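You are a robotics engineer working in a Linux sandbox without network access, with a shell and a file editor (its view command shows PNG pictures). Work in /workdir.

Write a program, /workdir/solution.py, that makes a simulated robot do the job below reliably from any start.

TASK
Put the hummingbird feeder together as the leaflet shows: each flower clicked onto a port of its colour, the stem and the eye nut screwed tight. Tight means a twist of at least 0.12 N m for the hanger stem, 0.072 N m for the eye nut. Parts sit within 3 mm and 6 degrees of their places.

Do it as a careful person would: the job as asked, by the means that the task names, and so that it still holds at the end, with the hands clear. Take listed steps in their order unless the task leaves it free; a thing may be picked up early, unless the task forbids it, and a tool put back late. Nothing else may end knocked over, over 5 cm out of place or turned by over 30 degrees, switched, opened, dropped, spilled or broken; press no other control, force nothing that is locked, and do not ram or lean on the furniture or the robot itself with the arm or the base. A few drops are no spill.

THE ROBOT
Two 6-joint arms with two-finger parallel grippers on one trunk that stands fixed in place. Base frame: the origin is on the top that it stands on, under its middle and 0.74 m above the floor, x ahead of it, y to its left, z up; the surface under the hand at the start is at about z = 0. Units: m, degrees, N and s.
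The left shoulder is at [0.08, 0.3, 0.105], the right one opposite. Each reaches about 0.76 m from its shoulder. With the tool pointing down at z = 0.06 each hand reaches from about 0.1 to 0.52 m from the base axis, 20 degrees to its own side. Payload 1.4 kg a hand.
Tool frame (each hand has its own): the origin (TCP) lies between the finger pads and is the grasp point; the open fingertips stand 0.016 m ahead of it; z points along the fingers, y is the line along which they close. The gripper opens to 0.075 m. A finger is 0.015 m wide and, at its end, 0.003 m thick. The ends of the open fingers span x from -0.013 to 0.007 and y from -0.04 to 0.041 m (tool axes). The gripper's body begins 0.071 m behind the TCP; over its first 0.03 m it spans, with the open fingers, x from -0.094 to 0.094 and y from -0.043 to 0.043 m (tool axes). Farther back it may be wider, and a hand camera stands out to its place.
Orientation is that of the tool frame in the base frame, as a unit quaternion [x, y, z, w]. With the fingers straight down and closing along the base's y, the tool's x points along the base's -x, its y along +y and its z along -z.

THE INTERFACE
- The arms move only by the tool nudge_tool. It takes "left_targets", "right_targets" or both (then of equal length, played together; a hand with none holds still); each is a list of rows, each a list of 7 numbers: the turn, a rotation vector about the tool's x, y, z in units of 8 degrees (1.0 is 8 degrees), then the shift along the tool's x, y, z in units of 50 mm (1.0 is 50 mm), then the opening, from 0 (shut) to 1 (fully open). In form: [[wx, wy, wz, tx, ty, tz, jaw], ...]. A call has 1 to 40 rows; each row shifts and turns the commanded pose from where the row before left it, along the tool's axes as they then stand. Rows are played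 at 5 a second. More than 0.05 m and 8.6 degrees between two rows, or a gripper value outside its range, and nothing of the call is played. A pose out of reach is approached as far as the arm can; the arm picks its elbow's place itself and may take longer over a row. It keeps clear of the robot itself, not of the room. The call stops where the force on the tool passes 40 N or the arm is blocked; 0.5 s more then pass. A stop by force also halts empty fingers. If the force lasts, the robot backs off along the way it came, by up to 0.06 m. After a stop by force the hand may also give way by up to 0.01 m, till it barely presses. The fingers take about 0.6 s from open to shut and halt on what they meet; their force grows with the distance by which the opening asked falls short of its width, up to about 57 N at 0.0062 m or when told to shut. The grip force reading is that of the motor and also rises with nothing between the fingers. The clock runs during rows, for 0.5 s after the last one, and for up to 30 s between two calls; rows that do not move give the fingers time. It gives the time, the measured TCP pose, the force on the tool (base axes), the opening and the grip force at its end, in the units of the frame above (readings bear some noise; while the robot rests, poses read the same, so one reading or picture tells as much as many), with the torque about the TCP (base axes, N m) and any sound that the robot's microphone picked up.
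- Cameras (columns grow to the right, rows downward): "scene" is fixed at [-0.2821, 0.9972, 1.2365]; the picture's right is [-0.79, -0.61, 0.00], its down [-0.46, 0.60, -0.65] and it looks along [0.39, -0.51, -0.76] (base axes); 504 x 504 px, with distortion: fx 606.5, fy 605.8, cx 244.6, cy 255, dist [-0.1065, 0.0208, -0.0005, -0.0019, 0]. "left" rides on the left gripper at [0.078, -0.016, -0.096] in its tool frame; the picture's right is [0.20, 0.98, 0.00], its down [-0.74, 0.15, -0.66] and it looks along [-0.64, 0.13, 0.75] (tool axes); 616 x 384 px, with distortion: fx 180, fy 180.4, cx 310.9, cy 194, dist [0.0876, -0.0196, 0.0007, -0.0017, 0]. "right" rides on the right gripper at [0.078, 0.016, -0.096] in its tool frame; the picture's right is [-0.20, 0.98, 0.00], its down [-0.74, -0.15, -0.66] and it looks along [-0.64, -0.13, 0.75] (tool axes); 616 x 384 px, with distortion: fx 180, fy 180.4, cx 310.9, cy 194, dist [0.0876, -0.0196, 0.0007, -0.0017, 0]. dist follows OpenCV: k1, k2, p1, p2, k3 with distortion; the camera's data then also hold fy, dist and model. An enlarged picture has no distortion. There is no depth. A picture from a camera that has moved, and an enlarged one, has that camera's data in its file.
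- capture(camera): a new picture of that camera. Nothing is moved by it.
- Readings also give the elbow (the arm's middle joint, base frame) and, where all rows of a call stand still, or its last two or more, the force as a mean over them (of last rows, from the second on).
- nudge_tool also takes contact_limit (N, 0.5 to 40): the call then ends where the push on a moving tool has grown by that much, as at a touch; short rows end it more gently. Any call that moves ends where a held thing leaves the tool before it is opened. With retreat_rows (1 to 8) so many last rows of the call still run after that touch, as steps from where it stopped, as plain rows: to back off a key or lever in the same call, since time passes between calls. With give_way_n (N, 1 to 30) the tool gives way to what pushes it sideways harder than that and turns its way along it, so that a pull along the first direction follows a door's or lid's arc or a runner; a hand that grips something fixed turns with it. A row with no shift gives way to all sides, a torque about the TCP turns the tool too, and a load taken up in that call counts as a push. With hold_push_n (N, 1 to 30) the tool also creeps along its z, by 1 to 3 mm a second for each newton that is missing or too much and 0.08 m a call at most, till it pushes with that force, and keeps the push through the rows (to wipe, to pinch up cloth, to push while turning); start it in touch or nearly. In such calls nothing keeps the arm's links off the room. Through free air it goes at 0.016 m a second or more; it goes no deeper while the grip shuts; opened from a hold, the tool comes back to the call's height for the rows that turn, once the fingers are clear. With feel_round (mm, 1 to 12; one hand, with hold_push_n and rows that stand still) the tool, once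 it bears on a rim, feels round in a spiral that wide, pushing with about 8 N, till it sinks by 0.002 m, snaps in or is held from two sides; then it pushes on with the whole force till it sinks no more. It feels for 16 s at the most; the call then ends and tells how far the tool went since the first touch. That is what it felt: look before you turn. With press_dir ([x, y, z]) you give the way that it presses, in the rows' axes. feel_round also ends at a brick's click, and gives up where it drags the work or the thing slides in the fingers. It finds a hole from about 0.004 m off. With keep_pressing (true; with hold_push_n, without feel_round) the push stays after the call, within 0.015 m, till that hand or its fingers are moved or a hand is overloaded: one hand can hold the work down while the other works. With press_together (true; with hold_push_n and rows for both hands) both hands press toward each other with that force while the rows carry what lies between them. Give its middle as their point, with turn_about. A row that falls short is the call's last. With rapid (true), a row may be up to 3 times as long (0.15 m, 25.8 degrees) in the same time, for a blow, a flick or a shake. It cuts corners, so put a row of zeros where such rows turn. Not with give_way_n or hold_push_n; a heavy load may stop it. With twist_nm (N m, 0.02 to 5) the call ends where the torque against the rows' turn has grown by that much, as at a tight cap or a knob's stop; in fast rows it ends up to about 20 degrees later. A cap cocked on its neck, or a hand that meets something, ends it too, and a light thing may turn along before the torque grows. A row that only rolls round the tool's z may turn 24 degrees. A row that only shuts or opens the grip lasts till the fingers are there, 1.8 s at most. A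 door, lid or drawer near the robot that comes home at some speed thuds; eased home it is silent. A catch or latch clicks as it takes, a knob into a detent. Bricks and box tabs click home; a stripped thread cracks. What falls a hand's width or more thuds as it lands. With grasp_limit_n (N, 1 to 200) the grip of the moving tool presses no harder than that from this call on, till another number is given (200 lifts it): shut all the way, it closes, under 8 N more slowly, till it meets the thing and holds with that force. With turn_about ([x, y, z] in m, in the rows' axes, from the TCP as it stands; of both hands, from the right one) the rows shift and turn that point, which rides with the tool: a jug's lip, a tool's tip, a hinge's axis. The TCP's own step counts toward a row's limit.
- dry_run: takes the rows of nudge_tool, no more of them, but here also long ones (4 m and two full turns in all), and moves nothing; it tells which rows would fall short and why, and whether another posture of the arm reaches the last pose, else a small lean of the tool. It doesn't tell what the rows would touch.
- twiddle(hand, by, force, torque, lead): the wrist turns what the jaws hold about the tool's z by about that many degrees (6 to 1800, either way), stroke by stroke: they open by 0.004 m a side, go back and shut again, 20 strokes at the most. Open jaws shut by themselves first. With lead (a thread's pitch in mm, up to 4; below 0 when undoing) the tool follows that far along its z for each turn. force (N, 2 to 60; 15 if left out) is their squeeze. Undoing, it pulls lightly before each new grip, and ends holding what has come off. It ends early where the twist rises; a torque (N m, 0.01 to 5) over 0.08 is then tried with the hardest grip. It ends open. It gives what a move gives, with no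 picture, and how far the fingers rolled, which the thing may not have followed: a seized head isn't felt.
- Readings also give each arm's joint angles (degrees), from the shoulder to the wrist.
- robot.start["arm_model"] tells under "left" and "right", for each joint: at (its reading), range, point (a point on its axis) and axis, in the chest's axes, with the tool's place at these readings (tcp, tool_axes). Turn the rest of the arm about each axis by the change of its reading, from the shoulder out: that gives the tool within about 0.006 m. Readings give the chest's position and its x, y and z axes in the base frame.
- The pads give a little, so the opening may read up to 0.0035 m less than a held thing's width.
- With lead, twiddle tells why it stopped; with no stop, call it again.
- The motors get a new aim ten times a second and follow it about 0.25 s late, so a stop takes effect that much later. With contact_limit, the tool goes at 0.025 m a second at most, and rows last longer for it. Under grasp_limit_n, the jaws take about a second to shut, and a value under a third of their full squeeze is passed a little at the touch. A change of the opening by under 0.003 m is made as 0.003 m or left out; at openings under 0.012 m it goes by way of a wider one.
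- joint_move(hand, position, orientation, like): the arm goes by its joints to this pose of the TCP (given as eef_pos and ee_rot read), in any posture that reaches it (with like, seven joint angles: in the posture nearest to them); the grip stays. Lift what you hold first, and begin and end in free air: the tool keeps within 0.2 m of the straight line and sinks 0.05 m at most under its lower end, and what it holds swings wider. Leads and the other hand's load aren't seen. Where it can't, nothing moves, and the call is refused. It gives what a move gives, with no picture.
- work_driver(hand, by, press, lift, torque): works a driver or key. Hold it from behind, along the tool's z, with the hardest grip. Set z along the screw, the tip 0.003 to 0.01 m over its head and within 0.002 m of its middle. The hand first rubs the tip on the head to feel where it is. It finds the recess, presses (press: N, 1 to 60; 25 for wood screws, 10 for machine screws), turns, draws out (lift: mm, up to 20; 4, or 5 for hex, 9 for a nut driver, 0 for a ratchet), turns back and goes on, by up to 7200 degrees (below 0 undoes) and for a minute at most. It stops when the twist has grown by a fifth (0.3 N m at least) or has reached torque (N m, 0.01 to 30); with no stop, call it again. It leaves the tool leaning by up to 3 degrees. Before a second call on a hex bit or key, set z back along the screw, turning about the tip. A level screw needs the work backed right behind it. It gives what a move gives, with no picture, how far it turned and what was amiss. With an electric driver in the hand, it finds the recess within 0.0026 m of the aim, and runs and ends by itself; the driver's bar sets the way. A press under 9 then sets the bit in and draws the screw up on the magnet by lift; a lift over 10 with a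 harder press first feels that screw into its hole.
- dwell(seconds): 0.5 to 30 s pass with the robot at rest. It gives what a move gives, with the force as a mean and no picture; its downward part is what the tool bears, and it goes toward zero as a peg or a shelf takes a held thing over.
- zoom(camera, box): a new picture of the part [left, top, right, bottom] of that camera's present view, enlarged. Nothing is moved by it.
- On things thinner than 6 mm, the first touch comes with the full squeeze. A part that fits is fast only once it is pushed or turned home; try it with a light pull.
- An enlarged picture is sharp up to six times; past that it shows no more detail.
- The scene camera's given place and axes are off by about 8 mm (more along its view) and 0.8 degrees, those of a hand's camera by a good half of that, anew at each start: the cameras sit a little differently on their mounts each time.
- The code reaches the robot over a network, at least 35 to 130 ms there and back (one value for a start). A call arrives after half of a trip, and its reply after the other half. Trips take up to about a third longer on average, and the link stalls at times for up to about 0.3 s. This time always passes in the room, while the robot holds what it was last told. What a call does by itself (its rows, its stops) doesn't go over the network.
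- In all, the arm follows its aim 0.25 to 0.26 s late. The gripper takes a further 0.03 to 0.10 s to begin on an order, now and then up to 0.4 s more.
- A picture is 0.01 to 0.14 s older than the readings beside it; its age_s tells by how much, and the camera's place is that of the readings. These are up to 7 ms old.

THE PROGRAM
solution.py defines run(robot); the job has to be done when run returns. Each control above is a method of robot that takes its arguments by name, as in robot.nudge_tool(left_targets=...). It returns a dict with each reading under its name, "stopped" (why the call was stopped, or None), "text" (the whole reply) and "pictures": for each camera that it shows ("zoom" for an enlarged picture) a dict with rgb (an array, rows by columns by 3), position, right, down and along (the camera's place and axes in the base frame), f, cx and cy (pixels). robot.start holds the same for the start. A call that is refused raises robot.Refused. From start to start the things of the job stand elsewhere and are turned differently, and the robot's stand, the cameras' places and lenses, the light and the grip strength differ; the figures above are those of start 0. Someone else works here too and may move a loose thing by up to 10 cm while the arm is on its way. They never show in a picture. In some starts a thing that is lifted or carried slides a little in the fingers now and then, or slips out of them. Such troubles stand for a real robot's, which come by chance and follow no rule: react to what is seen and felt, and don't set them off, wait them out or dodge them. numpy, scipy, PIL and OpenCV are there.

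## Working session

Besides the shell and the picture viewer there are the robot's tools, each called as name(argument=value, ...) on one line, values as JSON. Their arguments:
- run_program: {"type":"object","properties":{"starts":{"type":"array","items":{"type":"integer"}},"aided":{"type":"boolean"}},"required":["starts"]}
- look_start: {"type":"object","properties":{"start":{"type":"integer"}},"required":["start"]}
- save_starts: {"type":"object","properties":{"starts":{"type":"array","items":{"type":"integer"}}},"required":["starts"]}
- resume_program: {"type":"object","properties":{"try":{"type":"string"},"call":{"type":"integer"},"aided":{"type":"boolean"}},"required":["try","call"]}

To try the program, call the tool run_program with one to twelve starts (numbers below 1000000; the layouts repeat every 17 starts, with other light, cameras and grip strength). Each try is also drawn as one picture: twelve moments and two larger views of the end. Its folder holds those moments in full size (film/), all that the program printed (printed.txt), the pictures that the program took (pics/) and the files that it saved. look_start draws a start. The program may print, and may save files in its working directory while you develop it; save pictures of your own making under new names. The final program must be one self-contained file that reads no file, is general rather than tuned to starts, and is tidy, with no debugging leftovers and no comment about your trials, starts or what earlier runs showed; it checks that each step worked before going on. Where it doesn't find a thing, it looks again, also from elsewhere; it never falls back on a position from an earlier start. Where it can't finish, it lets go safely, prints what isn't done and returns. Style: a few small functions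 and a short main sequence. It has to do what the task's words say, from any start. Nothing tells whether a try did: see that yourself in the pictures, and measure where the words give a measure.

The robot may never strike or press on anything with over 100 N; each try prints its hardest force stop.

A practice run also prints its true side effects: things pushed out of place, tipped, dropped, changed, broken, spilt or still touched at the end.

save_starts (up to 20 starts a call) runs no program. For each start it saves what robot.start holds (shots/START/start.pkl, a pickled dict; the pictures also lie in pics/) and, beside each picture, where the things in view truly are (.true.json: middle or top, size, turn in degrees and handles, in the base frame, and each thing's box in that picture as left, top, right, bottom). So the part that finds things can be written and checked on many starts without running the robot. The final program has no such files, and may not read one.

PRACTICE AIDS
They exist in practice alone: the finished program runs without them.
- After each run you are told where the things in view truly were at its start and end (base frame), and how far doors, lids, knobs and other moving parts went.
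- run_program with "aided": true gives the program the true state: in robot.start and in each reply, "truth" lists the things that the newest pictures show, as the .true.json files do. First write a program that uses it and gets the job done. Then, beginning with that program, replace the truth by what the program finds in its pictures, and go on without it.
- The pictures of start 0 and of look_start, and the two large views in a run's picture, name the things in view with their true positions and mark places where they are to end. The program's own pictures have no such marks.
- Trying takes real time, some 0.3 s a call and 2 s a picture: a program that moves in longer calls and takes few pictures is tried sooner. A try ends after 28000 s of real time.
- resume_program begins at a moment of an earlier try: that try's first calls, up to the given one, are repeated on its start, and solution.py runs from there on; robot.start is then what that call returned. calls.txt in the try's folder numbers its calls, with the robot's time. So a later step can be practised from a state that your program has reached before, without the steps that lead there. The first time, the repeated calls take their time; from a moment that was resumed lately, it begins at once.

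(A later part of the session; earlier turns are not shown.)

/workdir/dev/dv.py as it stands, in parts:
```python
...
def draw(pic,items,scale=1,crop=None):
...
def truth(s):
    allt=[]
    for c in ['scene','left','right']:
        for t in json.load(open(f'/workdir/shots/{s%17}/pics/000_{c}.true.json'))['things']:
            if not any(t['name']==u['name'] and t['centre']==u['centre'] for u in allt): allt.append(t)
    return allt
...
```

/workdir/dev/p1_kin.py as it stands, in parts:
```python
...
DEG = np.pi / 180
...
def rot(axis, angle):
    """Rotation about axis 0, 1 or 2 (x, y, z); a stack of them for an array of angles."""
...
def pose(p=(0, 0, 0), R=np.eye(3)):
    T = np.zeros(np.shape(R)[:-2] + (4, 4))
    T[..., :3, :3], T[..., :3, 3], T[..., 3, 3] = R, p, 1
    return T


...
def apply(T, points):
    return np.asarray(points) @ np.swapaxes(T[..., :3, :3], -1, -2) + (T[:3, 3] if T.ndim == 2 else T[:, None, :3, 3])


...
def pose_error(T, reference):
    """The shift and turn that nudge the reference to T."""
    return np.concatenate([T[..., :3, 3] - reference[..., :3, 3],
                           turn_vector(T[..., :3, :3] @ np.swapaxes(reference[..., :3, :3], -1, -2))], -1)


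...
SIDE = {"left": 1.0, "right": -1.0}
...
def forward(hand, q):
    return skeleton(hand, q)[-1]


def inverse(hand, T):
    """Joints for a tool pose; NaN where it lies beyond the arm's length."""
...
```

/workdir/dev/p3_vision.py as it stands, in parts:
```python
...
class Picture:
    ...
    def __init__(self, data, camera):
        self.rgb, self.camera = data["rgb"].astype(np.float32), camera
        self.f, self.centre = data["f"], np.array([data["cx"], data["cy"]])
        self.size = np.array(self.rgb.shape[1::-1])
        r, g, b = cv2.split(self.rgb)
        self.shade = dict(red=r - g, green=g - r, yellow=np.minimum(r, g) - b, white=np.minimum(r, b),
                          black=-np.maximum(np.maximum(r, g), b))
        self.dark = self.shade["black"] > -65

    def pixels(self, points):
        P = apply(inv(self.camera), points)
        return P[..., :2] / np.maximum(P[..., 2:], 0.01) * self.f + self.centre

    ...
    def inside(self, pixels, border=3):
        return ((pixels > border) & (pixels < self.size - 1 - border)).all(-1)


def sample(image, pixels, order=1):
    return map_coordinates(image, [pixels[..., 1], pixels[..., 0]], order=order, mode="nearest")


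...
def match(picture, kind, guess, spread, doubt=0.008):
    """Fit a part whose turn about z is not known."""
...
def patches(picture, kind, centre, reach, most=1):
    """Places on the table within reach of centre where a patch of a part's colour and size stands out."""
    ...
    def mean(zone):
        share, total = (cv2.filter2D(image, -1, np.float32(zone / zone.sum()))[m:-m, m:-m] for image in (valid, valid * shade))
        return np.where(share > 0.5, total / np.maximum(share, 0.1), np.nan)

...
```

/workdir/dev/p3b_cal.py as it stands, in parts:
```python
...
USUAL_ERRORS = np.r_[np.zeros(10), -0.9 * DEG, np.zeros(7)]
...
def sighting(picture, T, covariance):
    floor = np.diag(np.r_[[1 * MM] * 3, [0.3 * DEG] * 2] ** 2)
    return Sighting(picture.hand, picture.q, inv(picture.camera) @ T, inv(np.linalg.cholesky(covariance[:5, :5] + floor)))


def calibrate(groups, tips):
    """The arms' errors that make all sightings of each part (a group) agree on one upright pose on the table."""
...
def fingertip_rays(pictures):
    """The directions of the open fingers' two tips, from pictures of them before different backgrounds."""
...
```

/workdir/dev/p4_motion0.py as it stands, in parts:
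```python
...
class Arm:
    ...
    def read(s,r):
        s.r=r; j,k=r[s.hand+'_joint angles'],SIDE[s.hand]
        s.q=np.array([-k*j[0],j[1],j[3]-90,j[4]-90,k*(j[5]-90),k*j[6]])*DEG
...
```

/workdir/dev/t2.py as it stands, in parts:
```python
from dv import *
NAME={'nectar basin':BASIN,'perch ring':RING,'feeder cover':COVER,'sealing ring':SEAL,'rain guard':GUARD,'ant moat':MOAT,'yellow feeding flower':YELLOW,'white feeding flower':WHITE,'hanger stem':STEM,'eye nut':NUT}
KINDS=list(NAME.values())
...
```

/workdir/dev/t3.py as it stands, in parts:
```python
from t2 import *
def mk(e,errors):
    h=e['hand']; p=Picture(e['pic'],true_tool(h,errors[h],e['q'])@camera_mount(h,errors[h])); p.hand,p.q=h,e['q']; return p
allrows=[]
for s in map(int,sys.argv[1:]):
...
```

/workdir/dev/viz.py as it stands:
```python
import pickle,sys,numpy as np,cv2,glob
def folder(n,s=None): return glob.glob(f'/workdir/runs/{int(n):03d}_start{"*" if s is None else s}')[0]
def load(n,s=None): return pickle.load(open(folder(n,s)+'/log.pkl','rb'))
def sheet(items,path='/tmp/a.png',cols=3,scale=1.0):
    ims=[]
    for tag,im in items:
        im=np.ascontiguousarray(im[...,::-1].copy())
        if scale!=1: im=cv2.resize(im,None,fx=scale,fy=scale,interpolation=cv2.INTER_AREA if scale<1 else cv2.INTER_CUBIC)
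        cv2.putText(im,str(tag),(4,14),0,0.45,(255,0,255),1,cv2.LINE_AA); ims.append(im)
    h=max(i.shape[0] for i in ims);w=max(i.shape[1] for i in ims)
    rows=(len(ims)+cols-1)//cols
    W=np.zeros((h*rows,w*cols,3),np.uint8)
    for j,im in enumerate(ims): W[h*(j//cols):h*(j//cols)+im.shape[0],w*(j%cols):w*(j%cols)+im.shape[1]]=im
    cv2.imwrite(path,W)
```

```bash
cd /workdir/dev; sed -i 's/^FINGERTIPS = .*/FINGERTIPS = np.array([[6.1, -39, 13.7], [6.1, 39, 13.7]]) * MM/' p3b_cal.py; cat > t5.py <<'E'
from t2 import *
exec(open('t3.py').read().split('allrows=[]')[0].split('from t2 import *')[1])
out=[]
for s in (1,4,6):
    tr=truth(s); L=load(8,s); errors=dict(left=USUAL_ERRORS,right=USUAL_ERRORS)
    E=[e for e in L if e['tag']=='survey' and 'pic' in e and abs(e['q'][0])<80*DEG]
    tips={h:fingertip_rays([mk(e,errors) for e in L if e['tag']=='tips' and e['hand']==h]) for h in SIDE}
    pics=[mk(e,errors) for e in E]
    groups=[g for kind in KIT[:4] if (g:=[sighting(p,T,cov) for p in pics for xy in patches(p,kind,p.camera[:3,3],.5) for T,cov,sc in [match(p,kind,pose(xy),(.02,.02,.015,.06,.06,.5),.012)] if sc>.75])]
    errors,XY=calibrate(groups,tips); pics=[mk(e,errors) for e in E]
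    off=XY[1]-[t for t in tr if t['name']=='feeder cover'][0]['centre'][:2]
    for nm,kind in (('nectar basin',BASIN),('white feeding flower',WHITE)):
        c=np.r_[[t for t in tr if t['name']==nm][0]['centre'][:2]+off,0]
        V=sorted([p for p in pics if p.inside(p.pixels(c),25) and not sample(p.dark,p.pixels(c)[None],0)[0]],key=lambda p:np.linalg.norm(p.camera[:3,3]-c))[:4]
        for p in V:
            T,cov,sc=match(p,kind,pose(c),(.02,.02,.003,.015,.015,.5),.007); pa=patches(p,kind._replace(patch=kind.patch[:4]+(0,)),c,.05)
            out.append(('%.2f %s'%(sc,np.round((pa[0]-c)[:2]*1e3) if pa else None),draw(p,[(kind.shape,T)],2 if kind is BASIN else 6,(330,260))))
sheet(out,cols=4)
E
python3 t5.py
```

```text
(no output)
```

View /tmp/a.png

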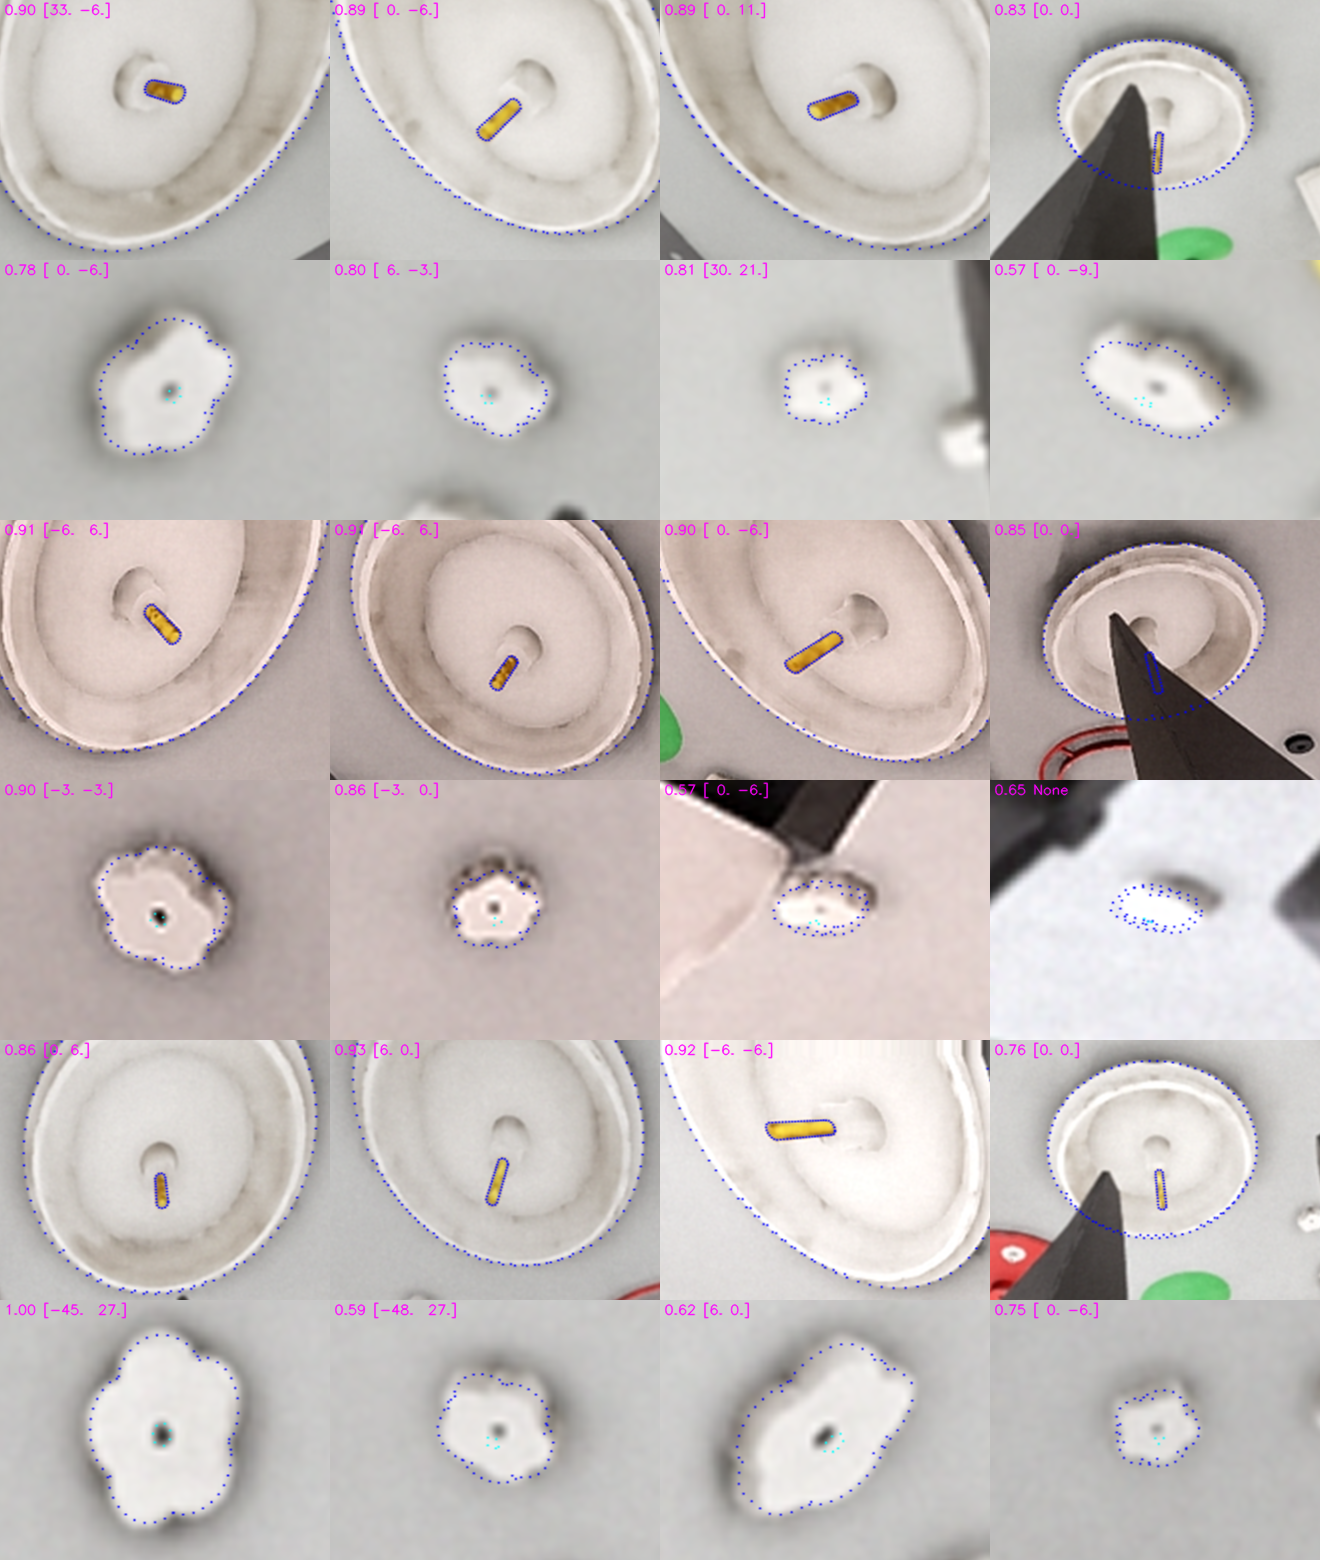

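```bash
cd /workdir/dev; sed -i 's/white=np.minimum(r, b)/white=np.minimum(r, g)/' p3_vision.py; cat > t6.py <<'E'
from t2 import *
exec(open('t3.py').read().split('allrows=[]')[0].split('from t2 import *')[1])
out=[]
for s in (0,3,7):
    tr=truth(s); L=load(8,s); errors=dict(left=USUAL_ERRORS,right=USUAL_ERRORS)
    E=[e for e in L if e['tag']=='survey' and 'pic' in e and abs(e['q'][0])<80*DEG]
    tips={h:fingertip_rays([mk(e,errors) for e in L if e['tag']=='tips' and e['hand']==h]) for h in SIDE}
    pics=[mk(e,errors) for e in E]
    groups=[g for kind in KIT[:4] if (g:=[sighting(p,T,cov) for p in pics for xy in patches(p,kind,p.camera[:3,3],.5) for T,cov,sc in [match(p,kind,pose(xy),(.02,.02,.015,.06,.06,.5),.012)] if sc>.75])]
    errors,XY=calibrate(groups,tips); pics=[mk(e,errors) for e in E]
    off=XY[1]-[t for t in tr if t['name']=='feeder cover'][0]['centre'][:2]
    t=[t for t in tr if t['name']=='leaflet'][0]; F=pose([*(t['centre'][:2]+off),0],rot(2,(t['yaw']+90)*DEG))@pose([-.0965,0,0],rot(1,np.arctan2(.143,.265)))
    v,u=np.mgrid[.34:-.04:-.001,.25:-.25:-.001]; P=apply(F,np.dstack([u*0,u,v]))
    ims=[]
    for p in pics:
        px=p.pixels(P).astype(np.float32); im=cv2.remap(p.rgb,px,None,1); im[~p.inside(px)|(cv2.remap(np.uint8(p.dark),px,None,0)>0)]=np.nan; ims.append(im)
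    out.append((s,np.uint8(np.nan_to_num(np.nanmedian(ims,0)))))
sheet(out,cols=3)
E
python3 t6.py 2>/dev/null
```

```text
(no output)
```

View /tmp/a.png

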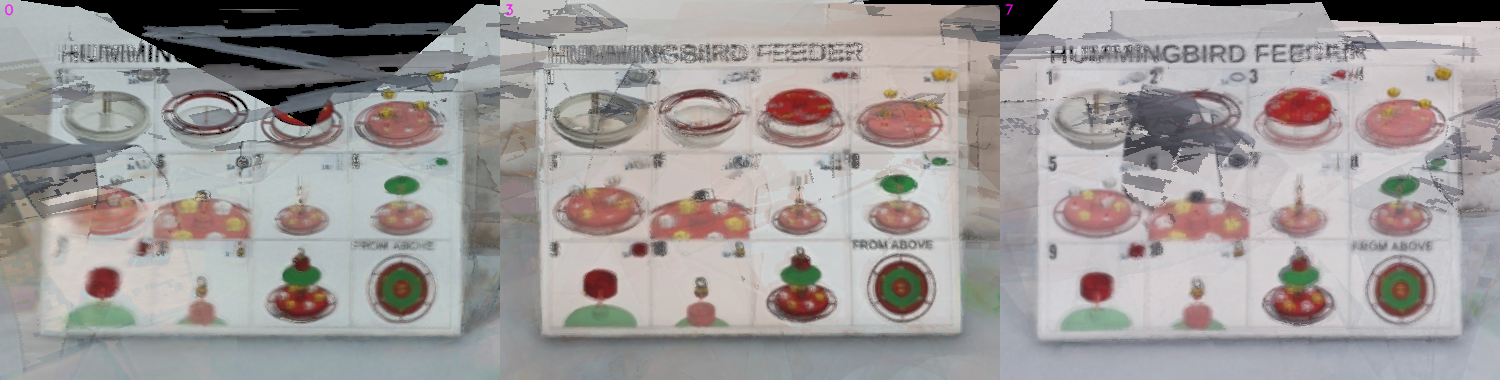

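```bash
cd /workdir/dev; cat > t7.py <<'E'
from dv import *
def getq(r,h):
    j,k=r[h+'_joint angles'],SIDE[h]
    return np.array([-k*j[0],j[1],j[3]-90,j[4]-90,k*(j[5]-90),k*j[6]])*DEG
def jac(h,q):
    T=forward(h,q); return pose_error(forward(h,q+np.eye(6)*1e-5),T)/1e-5  # rows = joints
for n in (4,5,6):
    X,Y=[],[]
    for e in load(n):
        if e.get('cmd') is None or 'pic' in e: continue
        h=e['hand']; r=e['r']; q=getq(r,h); cmd=e['cmd']
        a=inverse(h,cmd)
        if np.isnan(a).any() or abs(a-q).max()>4*DEG: continue
        F=r.get(h+'_mean force',r[h+'_contact_force'])
        X.append(a-q); Y.append(jac(h,q)@np.r_[F,r[h+'_torque']])
    X,Y=np.array(X),np.array(Y)
    if len(X): print(n,len(X),'kp',-(X*Y).sum(0)/(X*X).sum(0),'corr',np.array([np.corrcoef(X[:,i],Y[:,i])[0,1] for i in range(6)]),'tau sd',Y.std(0),'mean',Y.mean(0),'dq mean',X.mean(0)/DEG)
for s in (0,1,3,4,6,7):
  for h in SIDE:
    Y=np.array([jac(h,e['q'])@np.r_[e['r'][h+'_contact_force'],e['r'][h+'_torque']]*e['dir'] for e in load(8,s) if 'goal' in e and e['hand']==h]); print(s,h,np.median(Y,0))
E
python3 t7.py
```

```text
4 14 kp [  9.47  -8.81  44.38 -16.3   -7.36   0.95] corr [-0.47  0.1  -0.77  0.46  0.43 -0.36] tau sd [0.16 0.27 0.56 0.35 0.1  0.05] mean [ 0.01 -0.24 -0.56 -0.27 -0.03  0.02] dq mean [ 0.16 -0.23  0.7  -0.62  0.06 -0.16]
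5 108 kp [ 28.85 -20.36  79.73 -60.43   9.73   2.73] corr [-0.68  0.7  -0.91  0.89 -0.78 -0.75] tau sd [0.23 0.5  1.32 0.89 0.13 0.05] mean [0.02 0.1  0.11 0.03 0.01 0.  ] dq mean [-0.04 -0.14 -0.16 -0.09  0.04  0.  ]
6 14 kp [16.51 -6.42 55.25 -9.74  4.32 -0.26] corr [-0.3   0.18 -0.83  0.36 -0.26  0.09] tau sd [0.11 0.49 1.1  0.71 0.07 0.07] mean [-0.08 -0.05 -0.1  -0.01 -0.04  0.  ] dq mean [ 0.09 -0.09  0.18 -0.69  0.01 -0.14]
0 left [-0.2  -0.4  -0.61 -0.02  0.05 -0.07]
0 right [-0.02  0.05 -0.78  0.33 -0.01 -0.08]
1 left [-0.13 -0.14 -0.46  0.02 -0.09 -0.01]
1 right [-0.19  0.11 -0.62  0.32  0.03 -0.08]
3 left [-0.11  0.24 -0.78  0.11  0.02 -0.04]
3 right [-0.11  0.12 -0.64  0.02 -0.07 -0.06]
4 left [ 0.   -0.17 -0.6  -0.19 -0.06 -0.05]
4 right [-0.11  0.18 -0.93  0.02  0.04 -0.04]
6 left [-0.24  0.01 -0.55 -0.16  0.02 -0.03]
6 right [-0.17  0.16 -0.84  0.26 -0.05 -0.06]
7 left [-0.15  0.14 -0.78  0.43 -0.08 -0.03]
7 right [-0.09  0.19 -0.73  0.37 -0.04 -0.03]
```

```bash
cd /workdir/dev; cat >> t7.py <<'E'
X,Y,W,Q=[],[],[],[]
for e in load(5):
    if e.get('cmd') is None or 'pic' in e: continue
    h=e['hand']; r=e['r']; q=getq(r,h); a=inverse(h,e['cmd'])
    if np.isnan(a).any() or abs(a-q).max()>4*DEG: continue
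    F=r.get(h+'_mean force',r[h+'_contact_force']); X.append(a-q); W.append(np.r_[F,r[h+'_torque']]); Y.append(jac(h,q)@W[-1]); Q.append(q)
X,Y,W,Q=map(np.array,(X,Y,W,Q)); print(Q.mean(0)/DEG,Q.std(0)/DEG,X.std(0)/DEG)
G=np.linalg.lstsq(np.c_[X,np.ones(len(X))],Y,rcond=None); print(G[0].T, np.sqrt(G[1]/len(X)))
G=np.linalg.lstsq(np.c_[X,np.ones(len(X))],W,rcond=None); print(G[0].T*DEG, np.sqrt(G[1]/len(X)))
print(jac(h,Q.mean(0)))
E
python3 t7.py | tail -20; sed -n 1,60p e2.py | head -50
```

```text
7 right [-0.09  0.19 -0.73  0.37 -0.04 -0.03]
[  0.04   5.82  -0.52 -24.23  -0.04  -0.  ] [19.32  1.    1.03  1.02  1.23  1.24] [0.31 0.93 0.85 0.73 0.58 0.75]
[[-11.04   0.58  -3.75  -4.97 -19.21   6.21   0.01]
 [ 11.96  -3.03 -30.38   3.82  -3.82  -0.55   0.03]
 [ 33.9   29.67 -47.05  13.76  -3.65  -6.61   0.1 ]
 [ 23.59  30.31 -21.63   8.84  -0.4   -6.52   0.07]
 [ -6.79   0.25  -2.27  -2.73 -11.33   3.87   0.  ]
 [ -1.2   -0.08   1.44   1.43   2.33  -4.32   0.01]] [0.15 0.25 0.43 0.26 0.07 0.03]
[[-1.52 -2.15  1.24 -0.71 -0.1   0.54 -0.  ]
 [ 0.29 -0.31 -0.72 -0.34  0.15  0.98 -0.  ]
 [-0.96 -0.28  1.97 -0.45  0.22  0.07 -0.  ]
 [-0.03  0.01  0.01 -0.   -0.04 -0.    0.  ]
 [-0.   -0.01  0.01 -0.03  0.02 -0.02 -0.  ]
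 [-0.05 -0.    0.01  0.01 -0.01 -0.05  0.  ]] [1.01 0.56 0.94 0.02 0.02 0.02]
[[-0.    0.33  0.    0.   -0.    1.  ]
 [ 0.06  0.   -0.31 -0.    1.   -0.  ]
 [-0.2  -0.   -0.29 -0.    1.   -0.  ]
 [-0.24 -0.   -0.04 -0.    1.   -0.  ]
 [-0.    0.17 -0.    0.95  0.    0.32]
 [ 0.   -0.04  0.   -0.32  0.    0.95]]
def run(robot):
    L,R=Arm(robot,'left'),Arm(robot,'right')
    def both(Q,hold=0,tag='',**kw):
        rows={}
        for A in (L,R):
            T=A.cmd; rr=[]
            for q in Q:
                qq=np.array(q)*([1,1,1,1,1,1] if A is L else [-1,1,1,1,-1,-1])
                B=forward(A.hand,np.radians(qq)); rr.append([float(x) for x in rows_between(T,B,A.jaw)]); T=B
            rr+=[[0]*6+[A.jaw]]*hold
            rows[A.hand+'_targets']=rr; A.cmd=T
        r=robot.nudge_tool(**rows,**kw); L.note(r,tag); R.note(r,tag); return r
    try:
        q0=np.array([-20,5,0,-25,0,0.])
        for A in (L,R):
            A.sync(forward(A.hand,np.radians(q0*([1,1,1,1,1,1] if A is L else [-1,1,1,1,-1,-1]))))
        both([q0],3,'rest')
        d=np.array([1,1,-1,1,1,1.]);q=q0.copy()
        q1=np.array([40,-10,10,-25,0,60.])
        both([q+(q1-q)*s for s in (.1,.3,.5,.7,.9,1)],0,'rapid',rapid=True); both([q1],1,'rest')
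        r=both([q1+(q0-q1)*s for s in (.1,.3,.5,.7,.9,1)],1,'rapid',rapid=True); print(r['text']); both([q0],1,'rest')
        R.sync(leaning('right',[.28,-.05,.12],60,0)); L.sync(pose(rot_z(0.0)@TOOL_DOWN,[.27,.06,.09]))
        p=R.shot('grip/side'); R.zoom('grip/sidez',project(p,[.29,.06,.14]),1.6)
        L.jaw=.33; L.path([L.cmd],hold=3); R.zoom('grip/sidez',project(p,[.27,.06,.10]),3)
        L.sync(pose(rot_z(-1.3)@TOOL_DOWN,[.27,.06,.10]))
        R.zoom('grip/front',project(p,[.27,.06,.14]),1.6);R.zoom('grip/frontz',project(p,[.27,.06,.10]),3)
        L.jaw=1; L.path([L.cmd],hold=3);R.zoom('grip/front',project(p,[.27,.06,.14]),1.6)
        R.sync(leaning('right',[.3,-.3,.15],20,0)); L.sync(leaning('left',[.3,.3,.15],20,0))
        # self collision
        q2=np.array([34,-56,56,-45,0,0.]); r=L.joints(forward('left',np.radians(q2))); print(r['text']); print(r.keys())
        L.sync(leaning('left',[.2,.2,.15],10,0)); L.sync(leaning('left',[.14,.10,.08],0,0)); 
        T=L.cmd.copy(); T[2,3]=0.03; L.line(T,hold=1)
        T=T.copy(); T[2,3]=-0.01; r=L.line(T,step=.005,contact_limit=3); print(r['text'])
        for i in range(2): r=L.path([L.cmd],hold=2); print(r['left_eef_pos'],r['left_mean force'])
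        L.shot('touch')
        T=T.copy(); T[2,3]+=0.03; r=L.line(T,hold=2); print(r['left_eef_pos'],r['left_mean force'])
    finally:
        save()
```

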